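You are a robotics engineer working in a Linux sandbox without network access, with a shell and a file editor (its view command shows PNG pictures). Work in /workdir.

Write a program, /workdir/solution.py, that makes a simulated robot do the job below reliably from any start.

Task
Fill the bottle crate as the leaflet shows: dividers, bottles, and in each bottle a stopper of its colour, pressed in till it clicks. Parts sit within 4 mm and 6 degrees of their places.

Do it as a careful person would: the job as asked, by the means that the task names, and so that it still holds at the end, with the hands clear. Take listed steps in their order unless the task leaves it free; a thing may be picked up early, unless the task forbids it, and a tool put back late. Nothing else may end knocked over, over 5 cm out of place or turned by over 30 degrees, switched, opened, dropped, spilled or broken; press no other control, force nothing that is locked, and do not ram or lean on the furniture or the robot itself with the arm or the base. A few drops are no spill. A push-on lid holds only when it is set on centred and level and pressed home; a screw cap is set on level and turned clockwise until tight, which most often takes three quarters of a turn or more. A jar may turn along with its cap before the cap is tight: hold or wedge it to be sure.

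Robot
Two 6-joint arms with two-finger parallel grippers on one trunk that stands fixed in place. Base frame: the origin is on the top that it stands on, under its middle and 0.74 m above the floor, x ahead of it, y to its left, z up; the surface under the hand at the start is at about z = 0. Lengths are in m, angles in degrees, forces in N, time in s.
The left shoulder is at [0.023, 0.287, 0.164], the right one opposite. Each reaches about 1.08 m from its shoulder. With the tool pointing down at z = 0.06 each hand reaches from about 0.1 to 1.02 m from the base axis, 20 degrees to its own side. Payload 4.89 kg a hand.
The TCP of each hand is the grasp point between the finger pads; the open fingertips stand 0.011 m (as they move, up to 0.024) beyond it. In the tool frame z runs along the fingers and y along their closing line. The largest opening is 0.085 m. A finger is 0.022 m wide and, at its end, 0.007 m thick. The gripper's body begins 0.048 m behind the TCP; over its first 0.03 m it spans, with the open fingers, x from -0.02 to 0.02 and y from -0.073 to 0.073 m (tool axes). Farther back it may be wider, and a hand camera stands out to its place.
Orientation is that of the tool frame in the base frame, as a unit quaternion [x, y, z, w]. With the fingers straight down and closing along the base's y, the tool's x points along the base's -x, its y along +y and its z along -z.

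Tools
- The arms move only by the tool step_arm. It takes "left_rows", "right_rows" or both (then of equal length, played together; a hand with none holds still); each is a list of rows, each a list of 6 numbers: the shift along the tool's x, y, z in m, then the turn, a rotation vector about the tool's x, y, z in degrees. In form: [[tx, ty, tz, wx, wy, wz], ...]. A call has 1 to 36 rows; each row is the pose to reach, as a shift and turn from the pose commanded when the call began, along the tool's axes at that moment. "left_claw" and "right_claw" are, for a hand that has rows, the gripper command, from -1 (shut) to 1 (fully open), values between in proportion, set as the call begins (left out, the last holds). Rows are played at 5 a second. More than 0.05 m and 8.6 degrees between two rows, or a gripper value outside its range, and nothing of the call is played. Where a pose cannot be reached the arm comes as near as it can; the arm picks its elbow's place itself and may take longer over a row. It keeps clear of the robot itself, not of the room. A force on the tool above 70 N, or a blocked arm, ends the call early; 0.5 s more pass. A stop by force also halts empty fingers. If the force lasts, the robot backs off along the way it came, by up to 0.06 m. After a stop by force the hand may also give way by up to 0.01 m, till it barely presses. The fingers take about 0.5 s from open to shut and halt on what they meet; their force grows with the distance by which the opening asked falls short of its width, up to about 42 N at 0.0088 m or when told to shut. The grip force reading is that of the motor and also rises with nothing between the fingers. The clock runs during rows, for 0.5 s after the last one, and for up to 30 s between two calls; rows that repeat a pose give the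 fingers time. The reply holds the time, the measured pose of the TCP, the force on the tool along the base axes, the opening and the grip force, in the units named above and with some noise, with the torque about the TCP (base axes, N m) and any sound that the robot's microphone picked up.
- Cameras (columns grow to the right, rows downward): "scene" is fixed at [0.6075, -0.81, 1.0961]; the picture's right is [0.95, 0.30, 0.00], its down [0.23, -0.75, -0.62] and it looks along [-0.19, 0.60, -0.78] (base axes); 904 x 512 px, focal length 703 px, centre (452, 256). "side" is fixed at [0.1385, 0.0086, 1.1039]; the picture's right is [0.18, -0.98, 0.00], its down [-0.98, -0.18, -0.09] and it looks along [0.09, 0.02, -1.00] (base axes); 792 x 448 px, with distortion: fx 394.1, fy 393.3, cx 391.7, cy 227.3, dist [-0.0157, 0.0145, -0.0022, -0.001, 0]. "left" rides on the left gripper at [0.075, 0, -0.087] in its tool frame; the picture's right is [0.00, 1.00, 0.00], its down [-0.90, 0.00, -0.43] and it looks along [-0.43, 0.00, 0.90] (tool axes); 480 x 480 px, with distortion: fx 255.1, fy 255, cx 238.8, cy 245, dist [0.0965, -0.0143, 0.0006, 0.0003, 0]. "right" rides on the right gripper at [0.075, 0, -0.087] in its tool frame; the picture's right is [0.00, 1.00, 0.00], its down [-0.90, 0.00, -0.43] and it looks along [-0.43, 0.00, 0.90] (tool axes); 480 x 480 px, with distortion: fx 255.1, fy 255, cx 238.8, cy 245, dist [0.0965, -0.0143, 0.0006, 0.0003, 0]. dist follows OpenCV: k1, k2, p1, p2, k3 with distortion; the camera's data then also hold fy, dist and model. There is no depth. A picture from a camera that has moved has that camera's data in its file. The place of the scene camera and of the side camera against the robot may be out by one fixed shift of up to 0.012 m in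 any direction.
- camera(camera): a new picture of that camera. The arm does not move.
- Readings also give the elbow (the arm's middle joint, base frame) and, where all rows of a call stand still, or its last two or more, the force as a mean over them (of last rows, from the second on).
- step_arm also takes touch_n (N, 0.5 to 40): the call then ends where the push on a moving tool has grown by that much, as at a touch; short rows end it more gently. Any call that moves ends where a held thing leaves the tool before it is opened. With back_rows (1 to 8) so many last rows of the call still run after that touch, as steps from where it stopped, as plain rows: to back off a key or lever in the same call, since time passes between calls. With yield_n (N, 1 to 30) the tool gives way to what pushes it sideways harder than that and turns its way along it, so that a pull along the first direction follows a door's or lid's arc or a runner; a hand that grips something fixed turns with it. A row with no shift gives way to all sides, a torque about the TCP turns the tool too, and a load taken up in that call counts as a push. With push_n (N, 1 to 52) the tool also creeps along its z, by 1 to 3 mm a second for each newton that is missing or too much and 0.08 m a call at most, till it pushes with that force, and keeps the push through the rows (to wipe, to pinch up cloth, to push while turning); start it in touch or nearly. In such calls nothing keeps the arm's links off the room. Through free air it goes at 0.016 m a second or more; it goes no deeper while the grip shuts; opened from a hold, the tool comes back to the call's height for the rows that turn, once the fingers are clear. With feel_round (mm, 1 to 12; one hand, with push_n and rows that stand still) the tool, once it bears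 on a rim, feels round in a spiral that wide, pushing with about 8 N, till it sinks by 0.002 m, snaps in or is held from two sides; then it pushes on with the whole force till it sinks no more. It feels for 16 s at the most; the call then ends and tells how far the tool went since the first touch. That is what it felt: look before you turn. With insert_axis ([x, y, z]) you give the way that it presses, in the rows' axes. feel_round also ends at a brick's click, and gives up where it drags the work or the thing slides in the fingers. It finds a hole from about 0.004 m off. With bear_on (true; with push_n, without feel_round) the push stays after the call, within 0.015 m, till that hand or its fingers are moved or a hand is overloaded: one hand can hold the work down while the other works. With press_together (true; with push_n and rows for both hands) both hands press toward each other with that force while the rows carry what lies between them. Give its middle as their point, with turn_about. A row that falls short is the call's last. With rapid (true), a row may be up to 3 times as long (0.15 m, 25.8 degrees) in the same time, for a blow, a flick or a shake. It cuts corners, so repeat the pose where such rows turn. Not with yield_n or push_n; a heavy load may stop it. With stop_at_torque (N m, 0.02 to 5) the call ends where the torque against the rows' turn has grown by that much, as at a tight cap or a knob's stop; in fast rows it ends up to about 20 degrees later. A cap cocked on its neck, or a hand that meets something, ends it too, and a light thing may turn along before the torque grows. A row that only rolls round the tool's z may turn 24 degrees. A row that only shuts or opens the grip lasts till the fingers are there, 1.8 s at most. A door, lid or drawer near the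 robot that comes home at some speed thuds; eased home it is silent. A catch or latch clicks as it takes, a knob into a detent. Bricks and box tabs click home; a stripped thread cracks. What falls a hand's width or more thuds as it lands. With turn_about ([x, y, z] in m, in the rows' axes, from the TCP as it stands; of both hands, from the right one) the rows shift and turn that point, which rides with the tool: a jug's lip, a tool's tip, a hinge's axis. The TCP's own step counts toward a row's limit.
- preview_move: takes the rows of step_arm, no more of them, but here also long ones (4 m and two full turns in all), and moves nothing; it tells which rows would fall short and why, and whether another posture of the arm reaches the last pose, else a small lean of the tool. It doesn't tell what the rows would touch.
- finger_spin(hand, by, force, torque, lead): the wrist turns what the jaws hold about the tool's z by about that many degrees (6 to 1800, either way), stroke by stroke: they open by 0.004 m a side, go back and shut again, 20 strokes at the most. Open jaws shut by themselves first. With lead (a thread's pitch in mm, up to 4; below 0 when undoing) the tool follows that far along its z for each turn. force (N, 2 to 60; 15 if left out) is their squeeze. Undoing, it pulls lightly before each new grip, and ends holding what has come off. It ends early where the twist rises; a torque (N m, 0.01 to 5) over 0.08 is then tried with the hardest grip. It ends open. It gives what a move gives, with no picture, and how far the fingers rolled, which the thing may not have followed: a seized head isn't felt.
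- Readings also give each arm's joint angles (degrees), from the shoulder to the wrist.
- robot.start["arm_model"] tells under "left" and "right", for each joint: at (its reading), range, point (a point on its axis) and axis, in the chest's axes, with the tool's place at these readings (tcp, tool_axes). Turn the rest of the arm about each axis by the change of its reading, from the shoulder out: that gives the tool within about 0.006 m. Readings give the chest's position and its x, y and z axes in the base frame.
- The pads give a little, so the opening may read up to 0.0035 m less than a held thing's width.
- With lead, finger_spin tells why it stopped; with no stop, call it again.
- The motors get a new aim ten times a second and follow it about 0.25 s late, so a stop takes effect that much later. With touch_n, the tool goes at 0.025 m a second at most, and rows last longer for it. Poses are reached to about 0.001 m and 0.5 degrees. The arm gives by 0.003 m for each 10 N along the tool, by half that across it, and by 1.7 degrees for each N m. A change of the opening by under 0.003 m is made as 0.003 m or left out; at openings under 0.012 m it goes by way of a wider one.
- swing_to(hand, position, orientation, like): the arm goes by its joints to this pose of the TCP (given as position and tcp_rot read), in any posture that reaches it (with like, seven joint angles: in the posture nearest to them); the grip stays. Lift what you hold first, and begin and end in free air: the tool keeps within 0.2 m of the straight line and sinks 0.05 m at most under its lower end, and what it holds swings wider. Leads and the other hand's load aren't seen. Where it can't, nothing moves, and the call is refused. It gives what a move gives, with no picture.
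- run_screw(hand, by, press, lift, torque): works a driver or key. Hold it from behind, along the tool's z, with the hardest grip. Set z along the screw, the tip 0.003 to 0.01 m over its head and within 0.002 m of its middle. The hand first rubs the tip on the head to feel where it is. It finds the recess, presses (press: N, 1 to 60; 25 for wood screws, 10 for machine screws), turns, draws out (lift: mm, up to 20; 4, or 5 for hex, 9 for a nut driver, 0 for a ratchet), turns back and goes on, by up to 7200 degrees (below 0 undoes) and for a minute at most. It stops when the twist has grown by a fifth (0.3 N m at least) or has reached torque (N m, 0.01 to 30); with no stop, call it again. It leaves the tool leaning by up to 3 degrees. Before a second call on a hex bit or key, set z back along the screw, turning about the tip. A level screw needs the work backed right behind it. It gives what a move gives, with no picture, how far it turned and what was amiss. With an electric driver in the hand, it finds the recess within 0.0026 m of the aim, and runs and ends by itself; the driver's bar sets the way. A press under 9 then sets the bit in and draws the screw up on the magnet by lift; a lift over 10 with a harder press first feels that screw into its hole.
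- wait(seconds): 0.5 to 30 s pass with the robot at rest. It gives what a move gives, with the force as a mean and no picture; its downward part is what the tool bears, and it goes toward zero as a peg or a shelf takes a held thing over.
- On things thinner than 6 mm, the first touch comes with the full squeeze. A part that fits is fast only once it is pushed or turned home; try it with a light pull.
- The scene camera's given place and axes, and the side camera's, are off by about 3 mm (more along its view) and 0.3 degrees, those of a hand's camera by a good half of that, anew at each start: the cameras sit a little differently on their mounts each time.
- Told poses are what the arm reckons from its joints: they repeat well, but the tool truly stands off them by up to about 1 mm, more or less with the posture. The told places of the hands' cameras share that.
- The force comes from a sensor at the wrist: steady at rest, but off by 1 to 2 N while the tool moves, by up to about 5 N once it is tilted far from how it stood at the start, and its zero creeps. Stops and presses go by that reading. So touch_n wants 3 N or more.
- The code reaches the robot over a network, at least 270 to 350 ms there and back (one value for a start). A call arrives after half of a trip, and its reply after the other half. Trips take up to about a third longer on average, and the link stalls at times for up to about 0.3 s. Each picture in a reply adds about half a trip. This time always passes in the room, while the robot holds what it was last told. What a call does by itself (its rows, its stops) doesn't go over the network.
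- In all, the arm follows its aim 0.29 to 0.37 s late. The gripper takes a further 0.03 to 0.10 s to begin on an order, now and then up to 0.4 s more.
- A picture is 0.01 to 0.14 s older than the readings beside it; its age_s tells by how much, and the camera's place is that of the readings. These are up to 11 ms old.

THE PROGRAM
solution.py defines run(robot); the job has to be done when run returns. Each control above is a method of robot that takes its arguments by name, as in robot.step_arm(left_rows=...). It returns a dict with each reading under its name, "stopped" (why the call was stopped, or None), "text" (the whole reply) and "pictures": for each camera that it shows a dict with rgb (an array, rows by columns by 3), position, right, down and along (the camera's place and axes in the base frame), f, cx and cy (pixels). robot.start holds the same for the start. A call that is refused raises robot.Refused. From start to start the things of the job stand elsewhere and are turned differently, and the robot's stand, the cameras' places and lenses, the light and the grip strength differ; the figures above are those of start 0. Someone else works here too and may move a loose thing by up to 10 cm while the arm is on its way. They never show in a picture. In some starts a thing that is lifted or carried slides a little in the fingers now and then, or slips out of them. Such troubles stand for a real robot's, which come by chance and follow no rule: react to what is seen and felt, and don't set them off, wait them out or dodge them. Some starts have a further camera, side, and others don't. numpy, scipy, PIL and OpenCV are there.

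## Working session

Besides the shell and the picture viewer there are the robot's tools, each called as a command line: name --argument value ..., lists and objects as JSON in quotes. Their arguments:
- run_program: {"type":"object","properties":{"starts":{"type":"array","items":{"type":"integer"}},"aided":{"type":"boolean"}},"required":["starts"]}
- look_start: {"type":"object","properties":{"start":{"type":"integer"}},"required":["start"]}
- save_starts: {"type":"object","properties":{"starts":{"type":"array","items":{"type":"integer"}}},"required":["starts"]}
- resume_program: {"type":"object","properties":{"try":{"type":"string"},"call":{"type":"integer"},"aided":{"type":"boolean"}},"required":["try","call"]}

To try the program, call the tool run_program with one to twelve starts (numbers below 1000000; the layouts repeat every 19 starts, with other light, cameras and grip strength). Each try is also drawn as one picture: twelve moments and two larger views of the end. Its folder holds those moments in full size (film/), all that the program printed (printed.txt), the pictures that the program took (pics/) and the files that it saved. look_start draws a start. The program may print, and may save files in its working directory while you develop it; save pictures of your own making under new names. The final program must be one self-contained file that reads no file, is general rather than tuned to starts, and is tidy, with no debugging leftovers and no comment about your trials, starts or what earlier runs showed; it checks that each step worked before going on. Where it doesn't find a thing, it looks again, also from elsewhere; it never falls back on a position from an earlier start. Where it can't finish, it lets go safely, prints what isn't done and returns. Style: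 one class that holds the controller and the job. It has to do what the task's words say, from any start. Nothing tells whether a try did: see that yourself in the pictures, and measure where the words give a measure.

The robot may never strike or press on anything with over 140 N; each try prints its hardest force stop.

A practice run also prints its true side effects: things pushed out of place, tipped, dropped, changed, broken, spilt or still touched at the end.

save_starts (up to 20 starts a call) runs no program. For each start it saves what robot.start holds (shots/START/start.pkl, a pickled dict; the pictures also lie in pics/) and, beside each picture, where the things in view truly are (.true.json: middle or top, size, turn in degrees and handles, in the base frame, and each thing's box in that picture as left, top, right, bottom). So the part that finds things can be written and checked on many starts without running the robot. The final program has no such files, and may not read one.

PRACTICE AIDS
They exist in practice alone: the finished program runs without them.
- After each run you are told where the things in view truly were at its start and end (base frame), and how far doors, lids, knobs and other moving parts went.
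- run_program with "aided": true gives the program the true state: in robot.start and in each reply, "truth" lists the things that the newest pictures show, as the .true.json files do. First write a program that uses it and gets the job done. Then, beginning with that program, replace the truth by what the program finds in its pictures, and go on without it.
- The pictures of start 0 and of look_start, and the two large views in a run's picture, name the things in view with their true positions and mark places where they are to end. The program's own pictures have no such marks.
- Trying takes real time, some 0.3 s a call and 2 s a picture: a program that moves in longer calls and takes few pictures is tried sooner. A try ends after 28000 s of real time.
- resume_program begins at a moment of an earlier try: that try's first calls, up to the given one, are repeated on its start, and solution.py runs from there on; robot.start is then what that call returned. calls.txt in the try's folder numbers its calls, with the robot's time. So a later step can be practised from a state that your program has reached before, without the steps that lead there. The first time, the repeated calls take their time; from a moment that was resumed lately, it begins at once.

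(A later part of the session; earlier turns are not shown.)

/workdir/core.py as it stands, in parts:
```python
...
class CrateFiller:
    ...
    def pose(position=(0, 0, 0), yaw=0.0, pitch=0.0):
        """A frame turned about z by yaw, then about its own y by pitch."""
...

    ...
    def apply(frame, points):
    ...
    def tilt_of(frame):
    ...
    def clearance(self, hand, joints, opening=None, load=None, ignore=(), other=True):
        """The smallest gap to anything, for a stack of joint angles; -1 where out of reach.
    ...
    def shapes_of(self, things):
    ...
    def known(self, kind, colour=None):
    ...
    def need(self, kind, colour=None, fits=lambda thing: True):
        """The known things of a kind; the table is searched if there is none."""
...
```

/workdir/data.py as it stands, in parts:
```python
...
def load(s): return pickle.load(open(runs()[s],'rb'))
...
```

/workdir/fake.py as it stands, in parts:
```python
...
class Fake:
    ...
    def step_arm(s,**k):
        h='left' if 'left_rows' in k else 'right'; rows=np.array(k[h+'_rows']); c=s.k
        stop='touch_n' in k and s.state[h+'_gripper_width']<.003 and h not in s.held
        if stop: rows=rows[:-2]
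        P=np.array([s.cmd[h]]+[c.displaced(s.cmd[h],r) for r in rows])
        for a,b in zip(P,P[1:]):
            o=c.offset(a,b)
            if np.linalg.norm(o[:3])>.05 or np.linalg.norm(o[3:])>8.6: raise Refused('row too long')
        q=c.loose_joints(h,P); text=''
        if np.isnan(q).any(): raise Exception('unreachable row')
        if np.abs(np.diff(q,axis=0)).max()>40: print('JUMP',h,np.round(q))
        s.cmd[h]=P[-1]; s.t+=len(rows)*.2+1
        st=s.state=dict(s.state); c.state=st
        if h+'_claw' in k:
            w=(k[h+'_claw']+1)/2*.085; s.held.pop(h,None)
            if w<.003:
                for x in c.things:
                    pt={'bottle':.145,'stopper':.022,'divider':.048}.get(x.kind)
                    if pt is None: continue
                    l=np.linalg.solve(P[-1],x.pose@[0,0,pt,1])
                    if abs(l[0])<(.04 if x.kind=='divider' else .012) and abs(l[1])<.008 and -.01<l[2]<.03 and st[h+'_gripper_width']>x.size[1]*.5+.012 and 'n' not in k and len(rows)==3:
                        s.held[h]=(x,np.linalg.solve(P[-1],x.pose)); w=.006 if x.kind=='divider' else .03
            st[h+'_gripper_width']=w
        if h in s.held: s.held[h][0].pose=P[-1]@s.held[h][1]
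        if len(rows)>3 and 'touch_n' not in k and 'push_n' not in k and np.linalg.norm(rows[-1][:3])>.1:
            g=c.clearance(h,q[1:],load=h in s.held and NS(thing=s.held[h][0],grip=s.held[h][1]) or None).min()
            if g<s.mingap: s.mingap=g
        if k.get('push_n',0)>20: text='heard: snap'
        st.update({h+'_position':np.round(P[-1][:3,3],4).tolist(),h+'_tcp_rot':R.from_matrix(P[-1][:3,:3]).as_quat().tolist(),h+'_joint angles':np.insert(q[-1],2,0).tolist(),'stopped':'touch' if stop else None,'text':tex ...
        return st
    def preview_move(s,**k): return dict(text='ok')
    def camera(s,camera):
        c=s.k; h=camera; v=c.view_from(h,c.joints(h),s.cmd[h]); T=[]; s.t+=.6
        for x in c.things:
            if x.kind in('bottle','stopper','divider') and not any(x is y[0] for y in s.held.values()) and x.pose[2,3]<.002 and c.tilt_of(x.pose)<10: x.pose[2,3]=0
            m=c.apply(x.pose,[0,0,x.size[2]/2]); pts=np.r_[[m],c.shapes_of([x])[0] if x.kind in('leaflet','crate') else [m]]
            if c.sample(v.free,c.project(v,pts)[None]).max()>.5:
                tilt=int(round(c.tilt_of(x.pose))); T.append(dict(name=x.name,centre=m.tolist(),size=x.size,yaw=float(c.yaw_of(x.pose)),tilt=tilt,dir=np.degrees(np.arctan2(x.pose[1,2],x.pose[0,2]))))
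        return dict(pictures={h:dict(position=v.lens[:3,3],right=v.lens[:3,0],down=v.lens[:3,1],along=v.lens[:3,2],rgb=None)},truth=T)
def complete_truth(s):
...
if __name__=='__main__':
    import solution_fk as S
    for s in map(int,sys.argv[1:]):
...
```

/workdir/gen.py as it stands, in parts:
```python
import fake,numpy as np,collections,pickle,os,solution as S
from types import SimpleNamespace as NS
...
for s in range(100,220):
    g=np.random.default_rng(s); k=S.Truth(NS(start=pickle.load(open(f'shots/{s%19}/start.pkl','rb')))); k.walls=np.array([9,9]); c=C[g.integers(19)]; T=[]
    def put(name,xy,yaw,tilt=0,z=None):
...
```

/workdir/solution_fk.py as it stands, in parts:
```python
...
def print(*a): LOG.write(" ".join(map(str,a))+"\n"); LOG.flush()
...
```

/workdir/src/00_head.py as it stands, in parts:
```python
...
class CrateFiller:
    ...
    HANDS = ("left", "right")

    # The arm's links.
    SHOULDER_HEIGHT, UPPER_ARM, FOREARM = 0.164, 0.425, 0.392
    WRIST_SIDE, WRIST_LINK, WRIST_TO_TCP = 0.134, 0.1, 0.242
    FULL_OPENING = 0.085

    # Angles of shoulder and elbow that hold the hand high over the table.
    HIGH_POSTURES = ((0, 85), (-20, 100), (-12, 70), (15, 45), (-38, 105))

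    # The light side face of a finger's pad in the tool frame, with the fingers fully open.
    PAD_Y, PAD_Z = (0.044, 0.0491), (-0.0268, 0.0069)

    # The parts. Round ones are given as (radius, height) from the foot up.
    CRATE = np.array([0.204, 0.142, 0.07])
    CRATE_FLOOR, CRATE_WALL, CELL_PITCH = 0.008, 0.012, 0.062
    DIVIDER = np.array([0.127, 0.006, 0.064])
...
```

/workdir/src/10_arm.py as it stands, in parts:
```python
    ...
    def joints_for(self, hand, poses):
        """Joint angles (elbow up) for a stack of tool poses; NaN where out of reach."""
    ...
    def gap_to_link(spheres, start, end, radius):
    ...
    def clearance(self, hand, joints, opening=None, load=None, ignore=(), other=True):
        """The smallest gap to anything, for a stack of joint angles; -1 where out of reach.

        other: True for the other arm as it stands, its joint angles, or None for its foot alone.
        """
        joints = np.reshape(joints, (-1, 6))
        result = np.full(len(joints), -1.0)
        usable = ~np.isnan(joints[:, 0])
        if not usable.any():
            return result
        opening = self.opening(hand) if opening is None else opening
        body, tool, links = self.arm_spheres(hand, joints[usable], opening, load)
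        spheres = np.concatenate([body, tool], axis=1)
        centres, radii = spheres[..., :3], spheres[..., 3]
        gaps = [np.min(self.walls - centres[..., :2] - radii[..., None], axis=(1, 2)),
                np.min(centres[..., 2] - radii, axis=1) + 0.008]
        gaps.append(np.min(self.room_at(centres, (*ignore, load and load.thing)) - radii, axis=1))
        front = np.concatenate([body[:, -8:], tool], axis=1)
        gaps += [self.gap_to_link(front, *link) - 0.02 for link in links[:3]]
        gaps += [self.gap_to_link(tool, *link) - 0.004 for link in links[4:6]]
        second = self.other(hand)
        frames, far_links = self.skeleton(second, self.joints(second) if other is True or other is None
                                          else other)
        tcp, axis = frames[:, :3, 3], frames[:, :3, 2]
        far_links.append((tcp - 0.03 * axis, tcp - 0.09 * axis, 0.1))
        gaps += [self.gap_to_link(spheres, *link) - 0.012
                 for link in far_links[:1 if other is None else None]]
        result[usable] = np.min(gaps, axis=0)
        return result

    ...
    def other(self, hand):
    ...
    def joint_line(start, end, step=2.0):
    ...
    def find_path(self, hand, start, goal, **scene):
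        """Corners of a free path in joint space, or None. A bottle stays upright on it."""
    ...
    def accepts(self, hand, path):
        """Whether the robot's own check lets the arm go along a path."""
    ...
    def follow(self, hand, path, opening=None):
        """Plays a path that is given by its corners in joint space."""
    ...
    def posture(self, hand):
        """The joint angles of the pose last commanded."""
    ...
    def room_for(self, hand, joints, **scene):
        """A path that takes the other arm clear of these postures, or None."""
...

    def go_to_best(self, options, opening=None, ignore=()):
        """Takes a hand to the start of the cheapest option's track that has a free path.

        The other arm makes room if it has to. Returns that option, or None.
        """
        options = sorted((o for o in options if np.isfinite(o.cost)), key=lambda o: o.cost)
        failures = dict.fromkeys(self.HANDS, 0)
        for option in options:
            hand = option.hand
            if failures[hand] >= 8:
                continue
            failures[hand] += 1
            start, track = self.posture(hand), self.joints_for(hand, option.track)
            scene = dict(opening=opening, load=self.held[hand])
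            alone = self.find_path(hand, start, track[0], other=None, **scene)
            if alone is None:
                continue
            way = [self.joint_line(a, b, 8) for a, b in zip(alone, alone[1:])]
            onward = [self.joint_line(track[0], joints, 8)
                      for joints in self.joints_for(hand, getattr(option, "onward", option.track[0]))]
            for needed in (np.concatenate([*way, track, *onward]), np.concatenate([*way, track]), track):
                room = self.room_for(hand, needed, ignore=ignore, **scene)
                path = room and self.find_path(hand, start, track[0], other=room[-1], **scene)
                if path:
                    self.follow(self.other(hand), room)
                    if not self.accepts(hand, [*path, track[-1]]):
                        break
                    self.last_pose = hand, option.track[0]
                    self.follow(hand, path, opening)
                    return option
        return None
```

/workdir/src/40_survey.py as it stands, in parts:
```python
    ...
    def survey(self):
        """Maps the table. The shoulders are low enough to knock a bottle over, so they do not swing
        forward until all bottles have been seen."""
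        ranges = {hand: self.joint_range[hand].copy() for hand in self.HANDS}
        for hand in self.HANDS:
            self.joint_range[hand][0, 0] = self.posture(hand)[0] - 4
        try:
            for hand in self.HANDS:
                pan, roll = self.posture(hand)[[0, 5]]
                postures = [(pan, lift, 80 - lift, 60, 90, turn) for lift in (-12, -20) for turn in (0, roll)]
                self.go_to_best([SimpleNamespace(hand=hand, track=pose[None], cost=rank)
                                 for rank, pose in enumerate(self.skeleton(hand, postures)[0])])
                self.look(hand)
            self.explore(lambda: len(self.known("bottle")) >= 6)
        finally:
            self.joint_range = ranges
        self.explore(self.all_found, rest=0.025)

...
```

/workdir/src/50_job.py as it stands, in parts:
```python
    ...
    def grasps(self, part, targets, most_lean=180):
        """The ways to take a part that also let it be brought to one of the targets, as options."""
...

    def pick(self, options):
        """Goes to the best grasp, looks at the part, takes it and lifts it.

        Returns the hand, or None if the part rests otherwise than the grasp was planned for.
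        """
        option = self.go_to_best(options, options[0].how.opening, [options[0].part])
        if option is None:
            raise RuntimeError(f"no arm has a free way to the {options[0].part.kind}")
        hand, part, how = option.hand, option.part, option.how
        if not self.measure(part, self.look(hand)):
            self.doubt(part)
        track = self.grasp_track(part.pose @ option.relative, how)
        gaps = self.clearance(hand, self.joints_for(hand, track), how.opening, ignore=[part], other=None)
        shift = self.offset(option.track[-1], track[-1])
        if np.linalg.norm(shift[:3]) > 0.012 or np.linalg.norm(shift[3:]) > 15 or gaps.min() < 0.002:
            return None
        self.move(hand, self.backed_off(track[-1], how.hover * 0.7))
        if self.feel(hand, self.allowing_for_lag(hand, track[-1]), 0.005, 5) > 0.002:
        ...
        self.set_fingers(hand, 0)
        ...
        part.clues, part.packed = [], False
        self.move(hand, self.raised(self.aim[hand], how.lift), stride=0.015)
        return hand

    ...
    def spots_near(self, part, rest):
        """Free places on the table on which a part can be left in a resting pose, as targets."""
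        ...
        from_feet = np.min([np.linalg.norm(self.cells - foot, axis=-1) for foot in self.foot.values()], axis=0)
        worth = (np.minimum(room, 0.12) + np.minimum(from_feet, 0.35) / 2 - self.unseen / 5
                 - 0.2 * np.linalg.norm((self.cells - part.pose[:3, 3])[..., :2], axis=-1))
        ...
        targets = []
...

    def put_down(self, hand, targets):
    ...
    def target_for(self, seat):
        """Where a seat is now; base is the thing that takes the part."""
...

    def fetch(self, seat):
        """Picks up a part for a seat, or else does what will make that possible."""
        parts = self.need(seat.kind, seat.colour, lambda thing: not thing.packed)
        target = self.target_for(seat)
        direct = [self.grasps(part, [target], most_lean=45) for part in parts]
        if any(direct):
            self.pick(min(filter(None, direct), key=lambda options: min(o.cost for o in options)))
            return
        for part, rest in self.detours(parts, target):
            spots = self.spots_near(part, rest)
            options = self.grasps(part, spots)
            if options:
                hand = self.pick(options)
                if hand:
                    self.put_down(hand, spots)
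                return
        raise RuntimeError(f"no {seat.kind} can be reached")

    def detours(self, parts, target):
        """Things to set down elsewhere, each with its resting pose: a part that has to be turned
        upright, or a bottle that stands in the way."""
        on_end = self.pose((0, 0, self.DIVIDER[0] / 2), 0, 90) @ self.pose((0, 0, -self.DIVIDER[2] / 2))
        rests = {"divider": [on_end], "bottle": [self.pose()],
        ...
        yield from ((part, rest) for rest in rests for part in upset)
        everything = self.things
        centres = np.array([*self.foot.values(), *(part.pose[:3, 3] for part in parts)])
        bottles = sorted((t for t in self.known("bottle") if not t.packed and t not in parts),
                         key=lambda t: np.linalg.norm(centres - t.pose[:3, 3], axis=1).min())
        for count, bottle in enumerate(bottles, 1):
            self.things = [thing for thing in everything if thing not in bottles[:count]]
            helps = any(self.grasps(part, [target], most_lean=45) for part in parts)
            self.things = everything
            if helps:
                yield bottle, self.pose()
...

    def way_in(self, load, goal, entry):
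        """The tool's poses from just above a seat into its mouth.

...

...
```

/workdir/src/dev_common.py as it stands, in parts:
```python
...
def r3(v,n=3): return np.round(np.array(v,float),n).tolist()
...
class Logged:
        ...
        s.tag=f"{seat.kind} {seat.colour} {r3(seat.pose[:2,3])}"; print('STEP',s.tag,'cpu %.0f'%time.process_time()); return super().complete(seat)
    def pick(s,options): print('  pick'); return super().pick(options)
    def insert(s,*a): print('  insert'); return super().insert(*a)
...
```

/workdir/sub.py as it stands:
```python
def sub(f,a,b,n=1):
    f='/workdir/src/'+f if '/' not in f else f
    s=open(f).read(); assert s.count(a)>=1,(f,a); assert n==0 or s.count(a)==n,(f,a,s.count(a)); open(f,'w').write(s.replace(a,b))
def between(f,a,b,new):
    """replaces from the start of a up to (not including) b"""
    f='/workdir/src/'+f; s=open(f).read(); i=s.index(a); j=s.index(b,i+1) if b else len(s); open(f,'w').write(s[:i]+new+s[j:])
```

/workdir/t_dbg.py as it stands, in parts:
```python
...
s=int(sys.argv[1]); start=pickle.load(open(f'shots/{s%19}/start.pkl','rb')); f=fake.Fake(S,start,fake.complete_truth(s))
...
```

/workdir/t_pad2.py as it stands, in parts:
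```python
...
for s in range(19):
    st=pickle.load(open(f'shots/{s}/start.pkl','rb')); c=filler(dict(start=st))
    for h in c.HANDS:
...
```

```bash
cd /workdir; python3 - <<'EOF'
from sub import *
sub('/workdir/fake.py',"            if g<s.mingap: s.mingap=g\n","""            if g<s.mingap: s.mingap=g
            if g<0:
                L=h in s.held and NS(thing=s.held[h][0],grip=s.held[h][1]) or None; W=c.walls; c.walls=np.array([9,9]); g2=c.clearance(h,q[1:],load=L).min(); g3=c.clearance(h,q[1:],load=L,other=None).min(); c.walls=W
                who=[x.name for x in c.things if c.clearance(h,q[1:],load=L,ignore=[x]).min()>g+1e-4]
                sys.modules[type(c).__module__].print('HIT',h,round(g,3),'nowalls',round(g2,3),'noother',round(g3,3),who,W,np.round(q[[0,-1]]).tolist())
""")
EOF
./fk 13 100 119 138 10 15 >/dev/null; for s in 13 100 119 138 10 15; do echo == $s; grep -h -A1 HIT v/fake$s.txt | cut -c1-190 | head -4; done; echo; sed -n '/^STEP/,$p' v/fake110.txt | sed -n '/0.031, 0.0/,$p' | tail -12 | cut -c1-100; tail -30 v/fake131.txt | grep -v "^    #" | cut -c1-150;  tail -30 v/fake133.txt | grep -v "^    #" | cut -c1-150; tail -4 v/fake127.txt | cut -c1-100
```

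```text
== 13
HIT right -0.036 nowalls -0.036 noother 0.015 [] [0.81 0.67] [[71.0, 15.0, 93.0, 108.0, 90.0, 23.0], [46.0, 6.0, 98.0, 104.0, 90.0, 46.0]]
    #99 t165.0 r n17 {} [0.329, 0.052, 0.2501] e [-0.0, 0.0, 0.0, -0.0, -0.0, -0.0] F [0.0, 0.0, 0.0] T [0.0, 0.0, 0.0] w 0.03 
== 100
HIT left -0.245 nowalls 0.023 noother 0.023 [] [0.81 0.62] [[-88.0, -16.0, 115.0, 99.0, 90.0, -88.0], [-88.0, -12.0, 92.0, 60.0, 90.0, -0.0]]
    #2 t3.8 l n14 {} [0.2025, 0.7251, 0.3862] e [-0.0, -0.0, -0.0, 0.0, 0.0, -0.0] F [0.0, 0.0, 0.0] T [0.0, 0.0, 0.0] w 0.085 
--
HIT left -0.238 nowalls -0.015 noother -0.015 [] [0.81 0.62] [[-88.0, -12.0, 92.0, 60.0, 90.0, -0.0], [-20.0, -3.0, 87.0, 65.0, 97.0, -19.0]]
== 119
HIT left -0.195 nowalls 0.011 noother 0.011 [] [0.81 0.67] [[-88.0, -16.0, 115.0, 99.0, 90.0, -88.0], [-88.0, -12.0, 92.0, 60.0, 90.0, -0.0]]
    #2 t3.8 l n14 {} [0.2025, 0.7251, 0.3862] e [-0.0, -0.0, -0.0, 0.0, 0.0, -0.0] F [0.0, 0.0, 0.0] T [0.0, 0.0, 0.0] w 0.085 
--
HIT left -0.19 nowalls -0.058 noother -0.058 [] [0.81 0.67] [[-88.0, -12.0, 92.0, 60.0, 90.0, -0.0], [-10.0, 7.0, 78.0, 76.0, 73.0, 59.0]]
== 138
HIT left -0.195 nowalls 0.055 noother 0.055 [] [0.81 0.67] [[-88.0, -16.0, 115.0, 99.0, 90.0, -88.0], [-88.0, -12.0, 92.0, 60.0, 90.0, -0.0]]
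    #2 t3.8 l n14 {} [0.2025, 0.7251, 0.3862] e [-0.0, -0.0, -0.0, 0.0, 0.0, -0.0] F [0.0, 0.0, 0.0] T [0.0, 0.0, 0.0] w 0.085 
--
HIT left -0.19 nowalls 0.055 noother 0.055 [] [0.81 0.67] [[-88.0, -12.0, 92.0, 60.0, 90.0, -0.0], [-10.0, 7.0, 78.0, 76.0, 73.0, 59.0]]
== 10
HIT right -0.01 nowalls -0.01 noother -0.01 ['bottle crate'] [0.81 0.62] [[46.0, 11.0, 105.0, 116.0, 90.0, -45.0], [24.0, -8.0, 111.0, 104.0, 90.0, -51.0]]
    #138 t265.0 r n21 {} [0.391, -0.122, 0.2501] e [0.0, -0.0, 0.0, 0.0, 0.0, 0.0] F [0.0, 0.0, 0.0] T [0.0, 0.0, 0.0] w 0.03 
== 15
HIT right -0.02 nowalls -0.02 noother -0.02 ['bottle crate'] [0.81 0.62] [[39.0, 16.0, 98.0, 114.0, 90.0, -2.0], [28.0, -14.0, 117.0, 102.0, 90.0, -2.0]]
    #155 t294.6 r n21 {} [0.329, -0.122, 0.2501] e [0.0, -0.0, 0.0, 0.0, 0.0, -0.0] F [0.0, 0.0, 0.0] T [0.0, 0.0, 0.0] w 0.03 

  measure divider [0.596, -0.163, 0.012] True
    #215 t356.4 r n2 {} [0.5426, -0.1388, 0.118] e [-0.0, 0.0, -0.0, -0.0, 0.0, -0.0] F [0.0, 0.0, 0
    #216 t359.4 r n10 {'touch_n': 5} [0.5648, -0.1492, 0.0756] e [-0.1, 0.0, -0.0, -0.0, 0.0, -0.0] 
    #217 t361.0 r n3 {'right_claw': -1.0} [0.5648, -0.1492, 0.0756] e [-0.1, 0.0, -0.0, -0.0, 0.0, -
Trying again: the fingers did not close on the divider.
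    #218 t362.6 r n3 {'right_claw': -0.67} [0.5648, -0.1492, 0.0756] e [-0.1, 0.0, -0.0, -0.0, 0.0, 
    #219 t364.4 r n4 {} [0.5648, -0.1492, 0.1362] e [-0.0, 0.0, -0.0, -0.0, 0.0, -0.0] F [0.0, 0.0, 
    #221 t366.0 l n3 {'left_claw': -0.34} [0.2085, 0.082, 0.5454] e [0.1, 0.0, 0.0, -0.0, 0.0, 0.0] 
    #222 t367.2 l n1 {} [0.2085, 0.082, 0.5454] e [0.1, 0.0, 0.0, -0.0, 0.0, 0.0] F [0.0, 0.0, 0.0] 
    #224 t370.0 r n9 {} [0.4178, -0.0587, 0.3812] e [-0.0, 0.0, -0.0, 0.0, 0.0, -0.0] F [0.0, 0.0, 0
Not done: divider, cream bottle, cream bottle, red bottle, red bottle, green bottle, green bottle, c
END t 370.0 cpu 8
  MOVED green stopper [0.16, -0.08, 0.015] -> [0.16, -0.08, 0.009] tilt 90 yaw 135.0
  measure stopper [0.16, -0.08, 0.009] True
  pick
  measure stopper [0.16, -0.08, 0.009] True
  put_down
  SLID green stopper [0.16, -0.08, 0.055] -> [0.16, -0.08, 0.055] tilt 90 yaw 135.0
  load offset [-0.0, -0.0, -0.0] tilt 90
  MOVED green stopper [0.16, -0.08, 0.015] -> [0.16, -0.08, 0.009] tilt 90 yaw 135.0
  measure stopper [0.16, -0.08, 0.009] True
Not done: green stopper.
END t 968.6 cpu 59
  MOVED red stopper [0.5, -0.12, 0.015] -> [0.5, -0.12, 0.009] tilt 90 yaw -90.00000000000014
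  measure stopper [0.5, -0.12, 0.009] True
  pick
  measure stopper [0.5, -0.12, 0.009] True
  put_down
  SLID red stopper [0.5, -0.12, 0.055] -> [0.5, -0.12, 0.055] tilt 90 yaw -90.00000000000014
  load offset [-0.0, -0.0, -0.0] tilt 90
  MOVED red stopper [0.5, -0.12, 0.015] -> [0.5, -0.12, 0.009] tilt 90 yaw -90.00000000000014
  measure stopper [0.5, -0.12, 0.009] True
Not done: red stopper, green stopper, green stopper.
END t 878.2 cpu 51
    #113 t204.6 r n3 {} [0.2218, 0.4031, 0.2131] e [0.0, 0.0, 0.0, 0.0, 0.0, 0.0] F [0.0, 0.0, 0.0] 
  insert
Trying again: no free way to the bottle's seat.
  insert
```

```bash
cd /workdir; python3 - <<'EOF'
from sub import *
import pickle
print([tuple(round(pickle.load(open(f'shots/{s}/start.pkl','rb'))[h+'_joint angles'][0]) for h in('left','right')) for s in range(19)])
sub('40_survey.py',"""            self.joint_range[hand][0, 0] = self.posture(hand)[0] - 4
""","""            pan = self.posture(hand)[0]
            self.joint_range[hand][:, 0] = pan - 4, pan + 4 if pan < -30 else ranges[hand][1, 0]
""")
sub('10_arm.py',"""        gaps += [self.gap_to_link(spheres, *link) - 0.012
""","""        if self.held[second]:
            far_links.append((tcp, (frames @ self.held[second].grip)[:, :3, 3], 0.035))
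        gaps += [self.gap_to_link(spheres, *link) - 0.012
""")
sub('10_arm.py',"np.concatenate([*way, track]), track):","np.concatenate([*way, track]),\n                           np.r_[[start], track]):")
sub('50_job.py',"""            spots = self.spots_near(part, rest)
            options = self.grasps(part, spots)
""","""            spots = [spot for spot in self.spots_near(part, rest)
                     if part not in parts or self.suits(part, spot, target)]
            options = self.grasps(part, spots)
""")
sub('50_job.py',"""    def detours(self""","""    def suits(self, part, spot, target):
        \"\"\"Whether a part could be taken straight to its target from a spot.\"\"\"
        now, part.pose = part.pose, spot.pose
        options = self.grasps(part, [target], most_lean=45)
        part.pose = now
        return bool(options)

    def detours(self""")
sub('/workdir/fake.py',"abs(l[0])<(.04 if","abs(l[0])<(.06 if")
sub('/workdir/fake.py',"            m=c.apply(x.pose,[0,0,x.size[2]/2]); pts","            if x.kind in('bottle','stopper','divider') and not any(x is y[0] for y in s.held.values()): x.pose[2,3]-=min(0,np.concatenate(c.shapes_of([x]))[:,2].min())\n            m=c.apply(x.pose,[0,0,x.size[2]/2]); pts")
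sub('/workdir/gen.py',"c=C[g.integers(19)]","c=C[g.integers(19) if s%19!=5 else 5]")
sub('/workdir/t_dbg.py',"solution as S","solution_fk as S")
EOF
python3 gen.py;  ./fk 13 100 119 138 110 131 133 137 120 101; export OMP_NUM_THREADS=1; timeout 100 python3 t_dbg.py 127
```

```text
[(16, -12), (4, 0), (0, 12), (25, -17), (9, -7), (-88, 41), (12, 4), (25, -26), (23, -10), (7, -4), (17, -29), (13, -20), (10, -1), (7, 3), (25, -22), (9, -2), (11, -7), (-15, 37), (30, -16)]
13 t 642.6 cpu 35 survey pics 7 mingap 0.005 put_down 1 ["Trying again: no free way to the bottle's seat."]
100 t 155.6 cpu 19 survey pics 8 mingap 0.005 put_down 0 ['Not done: cream bottle, red bottle, red bottle, green bottle, green bottle, cream stopper, cream stopper, red stopper, red stopper, green stopper, green stopper.', 'Trying
101 t 759.4 cpu 36 survey pics 19 mingap 0.013 put_down 0 []
110 t 370.0 cpu 10 survey pics 7 mingap 0.017 put_down 0 ['Not done: divider.', 'Trying again: the fingers did not close on the divider.']
119 t 651.6 cpu 16 survey pics 8 mingap 0.001 put_down 1 []
120 t 667.6 cpu 73 survey pics 8 mingap -0.019 put_down 1 []
131 t 629.6 cpu 22 survey pics 7 mingap 0.013 put_down 1 []
133 t 634.4 cpu 24 survey pics 7 mingap 0.012 put_down 1 []
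137 t 612.8 cpu 39 survey pics 7 mingap 0.005 put_down 0 ["Trying again: no free way to the bottle's seat."]
138 t 163.6 cpu 25 survey pics 8 mingap 0.003 put_down 0 ['Not done: cream bottle, red bottle, red bottle, green bottle, green bottle, cream stopper, cream stopper, red stopper, red stopper, green stopper, green stopper.', 'Trying
bottle red [0.0, 0.031] right [ 46.   8. 101. 109.  90.  31.] [70. 53. 33. 85. 90. 32.] [35. 17.] other [ 60. -12.  70.  58.  90. -87.] 3.8
bottle red [0.0, 0.031] right [ 46.   8. 101. 109.  90.  31.] [70. 53. 33. 85. 90. 32.] [35. 17.] other [ 60. -12.  70.  58.  90. -87.] 2.0
bottle red [0.0, 0.031] right [ 46.   8. 101. 109.  90.  31.] [70. 53. 33. 85. 90. 32.] [38. 27.] other [ 15.   0.  85.  85.  90. -87.] 2.2
bottle red [0.0, 0.031] right [ 46.   8. 101. 109.  90.  31.] [70. 53. 33. 85. 90. 17.] [35. 17.] other [ 60. -12.  70.  58.  90. -87.] 1.5
bottle red [0.0, 0.031] right [ 46.   8. 101. 109.  90.  31.] [70. 53. 33. 85. 90. 17.] [35. 17.] other [ 60. -12.  70.  58.  90. -87.] 1.8
bottle red [0.0, 0.031] right [ 46.   8. 101. 109.  90.  31.] [70. 53. 33. 85. 90. 17.] [38. 27.] other [ 15.   0.  85.  85.  90. -87.] 2.7
[[-170.  -95.    2.  -66. -170. -175.]
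 [ 170.  112.  164.  273.  170.  175.]]
```

```bash
cd /workdir; python3 - <<'EOF'
from sub import *
sub('00_head.py',"(15, 45), (-38, 105))","(15, 45), (-38, 105), (-20, 50))")
sub('/workdir/fake.py',"-.01<l[2]<.03","-.03<l[2]<.05")
EOF
./fk 13 100 138 110 137 120 127; grep -h Trying v/fake100.txt v/fake138.txt | uniq -c;  grep -h HIT v/fake120.txt; python3 - <<'EOF'
import fake,numpy as np
for s in (100,138,127,120):
    print([(t['name'][:5],np.round(t['centre'][:2],2).tolist()) for t in fake.complete_truth(s) if 'bottle' in t['name']])
EOF
```

```text
13 t 605.4 cpu 17 survey pics 7 mingap 0.012 put_down 0 []
100 t 155.6 cpu 18 survey pics 8 mingap 0.005 put_down 0 ['Not done: cream bottle, red bottle, red bottle, green bottle, green bottle, cream stopper, cream stopper, red stopper, red stopper, green stopper, green stopper.', 'Trying
110 t 682.4 cpu 46 survey pics 7 mingap 0.014 put_down 2 []
120 t 686.6 cpu 45 survey pics 8 mingap -0.016 put_down 1 []
127 TIMEOUT
137 t 595.8 cpu 16 survey pics 7 mingap 0.014 put_down 0 []
138 t 167.2 cpu 27 survey pics 8 mingap 0.003 put_down 0 ['Not done: cream bottle, red bottle, red bottle, green bottle, green bottle, cream stopper, cream stopper, red stopper, red stopper, green stopper, green stopper.', 'Trying
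     40 Trying again: no arm has a free way to the bottle.
HIT left -0.016 nowalls -0.016 noother -0.014 [] [0.81 0.62] [[84.0, 49.0, 69.0, 64.0, 121.0, -20.0], [60.0, -12.0, 70.0, 58.0, 90.0, -20.0]]
[('bottl', [0.36, 0.19]), ('cream', [0.19, 0.32]), ('red b', [0.4, 0.4]), ('green', [0.44, 0.61]), ('cream', [0.22, 0.18]), ('red b', [0.27, 0.54]), ('green', [0.5, 0.5])]
[('bottl', [0.36, 0.19]), ('cream', [0.27, 0.53]), ('red b', [0.18, 0.29]), ('green', [0.49, 0.4]), ('cream', [0.4, 0.38]), ('red b', [0.23, 0.22]), ('green', [0.51, 0.29])]
[('bottl', [0.36, -0.01]), ('cream', [0.23, 0.09]), ('red b', [0.22, 0.4]), ('green', [0.45, 0.32]), ('cream', [0.3, 0.38]), ('red b', [0.06, 0.12]), ('green', [0.24, 0.26])]
[('bottl', [0.31, -0.06]), ('cream', [0.03, 0.17]), ('red b', [0.42, 0.09]), ('green', [0.38, 0.29]), ('cream', [0.14, -0.1]), ('red b', [0.41, 0.18]), ('green', [0.41, 0.36])]
```

```bash
cd /workdir; python3 - <<'EOF'
from sub import *
between('10_arm.py','    def go_to_best',None,'''    def go_to_best(self, options, opening=None, ignore=()):
        """Takes a hand to the start of the cheapest option's track that has a free path.

        The other arm makes room if it has to. Returns that option, or None.
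        """
        effort = dict.fromkeys(self.HANDS, 0)
        for option in sorted(options, key=lambda o: o.cost):
            hand = option.hand
            if np.isinf(option.cost) or effort[hand] >= 48:
                continue
            start, track = self.posture(hand), self.joints_for(hand, option.track)
            scene = dict(opening=opening, load=self.held[hand])
            least_room = self.room_for(hand, np.r_[[start], track], ignore=ignore, **scene)
            alone = least_room and self.find_path(hand, start, track[0], other=None, **scene)
            effort[hand] += 8 if least_room else 1
            if not alone:
                continue
            way = np.concatenate([*(self.joint_line(a, b, 8) for a, b in zip(alone, alone[1:])), track])
            onward = self.joints_for(hand, getattr(option, "onward", option.track[0]))[0]
            for needed in (np.r_[way, self.joint_line(track[0], onward, 8)], way, None):
                room = least_room if needed is None else self.room_for(hand, needed, ignore=ignore, **scene)
                path = room and self.find_path(hand, start, track[0], other=room[-1], **scene)
                if path:
                    self.follow(self.other(hand), room)
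                    if not self.accepts(hand, [*path, track[-1]]):
                        break
                    self.last_pose = hand, option.track[0]
                    self.follow(hand, path, opening)
                    return option
        return None
''')
between('50_job.py','    def pick(self','        hand, part, how = option.hand','''    def pick(self, option):
        """Looks at the part that the hand has come to, takes it and lifts it.

        Returns False if the part rests otherwise than the grasp was planned for.
        """
''')
sub('50_job.py',"gaps.min() < 0.002:\n            return None","gaps.min() < 0.002:\n            return False")
sub('50_job.py',"stride=0.015)\n        return hand","stride=0.015)\n        return True")
between('50_job.py','    def fetch','    def suits','''    def fetch(self, seat):
        """Picks up a part for a seat, or else does what will make that possible."""
        parts = self.need(seat.kind, seat.colour, lambda thing: not thing.packed)
        for options, spots in self.plans(parts, self.target_for(seat)):
            option = options and self.go_to_best(options, options[0].how.opening, [options[0].part])
            if option:
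                if self.pick(option) and spots:
                    self.put_down(option.hand, spots)
                return
        raise RuntimeError(f"no {seat.kind} can be reached")

    def plans(self, parts, target):
        """Grasps to try, each with the spots where the thing is then set down, if it is."""
        direct = [self.grasps(part, [target], most_lean=45) for part in parts]
        for options in sorted(filter(None, direct), key=lambda options: min(o.cost for o in options)):
            yield options, None
        for thing, rest in self.detours(parts, target):
            spots = [spot for spot in self.spots_near(thing, rest)
                     if thing not in parts or self.suits(thing, spot, target)]
            yield self.grasps(thing, spots), spots

''')
between('50_job.py','        everything = self.things','    def way_in','''        centres = np.array([*self.foot.values(), *(part.pose[:3, 3] for part in parts)])
        distances = {t.serial: np.linalg.norm(centres - t.pose[:3, 3], axis=1).min() for t in self.things}
        for bottle in sorted(self.known("bottle"), key=lambda t: distances[t.serial]):
            if not bottle.packed and bottle not in parts and distances[bottle.serial] < 0.25:
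                yield bottle, self.pose()
        yield from ((part, rest) for rest in rests for part in parts if part not in upset)

''')
sub('50_job.py',"worth = (np.minimum(room, 0.12) + np.minimum(from_feet, 0.35) / 2","worth = (np.minimum(room, 0.14) + np.minimum(from_feet, 0.3)")
sub('dev_common.py',"def pick(s,options): print('  pick'); return super().pick(options)","def pick(s,o): print('  pick',o.hand,o.part.kind,r3(o.part.pose[:2,3]),'lean %.0f cost %.2f'%(180-s.tilt_of(o.track[-1]),o.cost)); return super().pick(o)")
EOF
sed -i 's/timeout 90/timeout 150/' fk; ./fk 100 138 110 127 120 103 106 130; grep -E "pick|put_down|Trying" v/fake127.txt | head -20
```

```text
100 t 708.6 cpu 27 survey pics 8 mingap 0.004 put_down 3 []
103 t 651.0 cpu 27 survey pics 7 mingap 0.013 put_down 1 ['Trying again: no stopper can be reached.']
106 t 654.2 cpu 22 survey pics 7 mingap 0.015 put_down 1 []
110 t 682.0 cpu 40 survey pics 7 mingap -0.003 put_down 2 []
120 t 672.2 cpu 48 survey pics 8 mingap 0.006 put_down 1 []
127 t 583.4 cpu 103 survey pics 8 mingap 0.009 put_down 0 ['Not done: green stopper.', 'Trying again: no stopper can be reached.']
130 t 656.2 cpu 22 survey pics 7 mingap 0.011 put_down 1 []
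138 TIMEOUT
  pick right divider [0.505, -0.248] lean 15 cost 1.18
  pick right divider [0.491, -0.302] lean 15 cost 0.89
  pick right bottle [0.235, 0.094] lean 0 cost 0.32
  pick right bottle [0.299, 0.379] lean 0 cost 0.67
  pick right bottle [0.222, 0.403] lean 0 cost 0.69
  pick right bottle [0.056, 0.116] lean 0 cost 0.78
  pick right bottle [0.24, 0.261] lean 0 cost 0.65
  pick right bottle [0.446, 0.325] lean 0 cost 0.71
  pick left stopper [0.185, -0.144] lean 0 cost 0.54
  pick right stopper [0.16, -0.093] lean 17 cost 1.61
  pick left stopper [0.154, -0.229] lean 0 cost 0.37
  pick left stopper [0.098, -0.276] lean 0 cost 0.72
  pick right stopper [0.497, -0.436] lean 0 cost 0.77
Trying again: no stopper can be reached.
Trying again: no stopper can be reached.
Trying again: no stopper can be reached.
Trying again: no stopper can be reached.
Trying again: no stopper can be reached.
Trying again: no stopper can be reached.
Trying again: no stopper can be reached.
```

```bash
cd /workdir && ls && wc -l src/*.py && cat mk fk
```

```text
__pycache__
anaprobe.py
base.py
cam.py
core.py
data.py
fake.py
fk
gen.py
lay.py
layouts
log.txt
mk
mont.py
pics
runs
shots
solution.py
solution_fk.py
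src
start0
sub.py
t_abs.py
t_cls.py
t_col.py
t_dbg.py
t_find.py
t_fit.py
t_leaf.py
t_load.py
t_mask.py
t_pad.py
t_pad2.py
t_path.py
t_plot.py
t_prof.py
t_rect.py
t_sh.py
t_side.py
t_st.py
t_tip.py
t_tr.py
t_wall.py
v
   144 src/00_head.py
   453 src/10_arm.py
    97 src/20_view.py
    37 src/25_colour.py
   252 src/30_find.py
   175 src/35_fit.py
   136 src/40_survey.py
   382 src/50_job.py
     4 src/90_run.py
    57 src/dev_collect.py
    48 src/dev_common.py
    42 src/dev_div_only.py
    15 src/dev_housing_only.py
    23 src/dev_probe.py
    30 src/dev_real_only.py
    87 src/dev_truth.py
    39 src/dev_truth_only.py
  2021 total
#!/bin/bash
# usage: ./mk [devtail]
cd /workdir
cat src/[0-8]*.py > core.py
if [ -n "$1" ]; then cat core.py src/dev_common.py src/dev_$1_only.py > solution.py; else cat core.py src/90_run.py > solution.py; fi
python3 -m py_compile solution.py
#!/bin/bash
cd /workdir; export OMP_NUM_THREADS=1; ./mk truth; cp solution.py solution_fk.py
if [ $# = 0 ]; then set -- $(seq 0 18); fi
echo "$@" | tr ' ' '\n' | xargs -P2 -I{} sh -c 'timeout 150 python3 fake.py {} || echo {} TIMEOUT' 2>&1 | sort -n | sed -e 's/, cream bottle, .*green stopper//' | cut -c1-230
```

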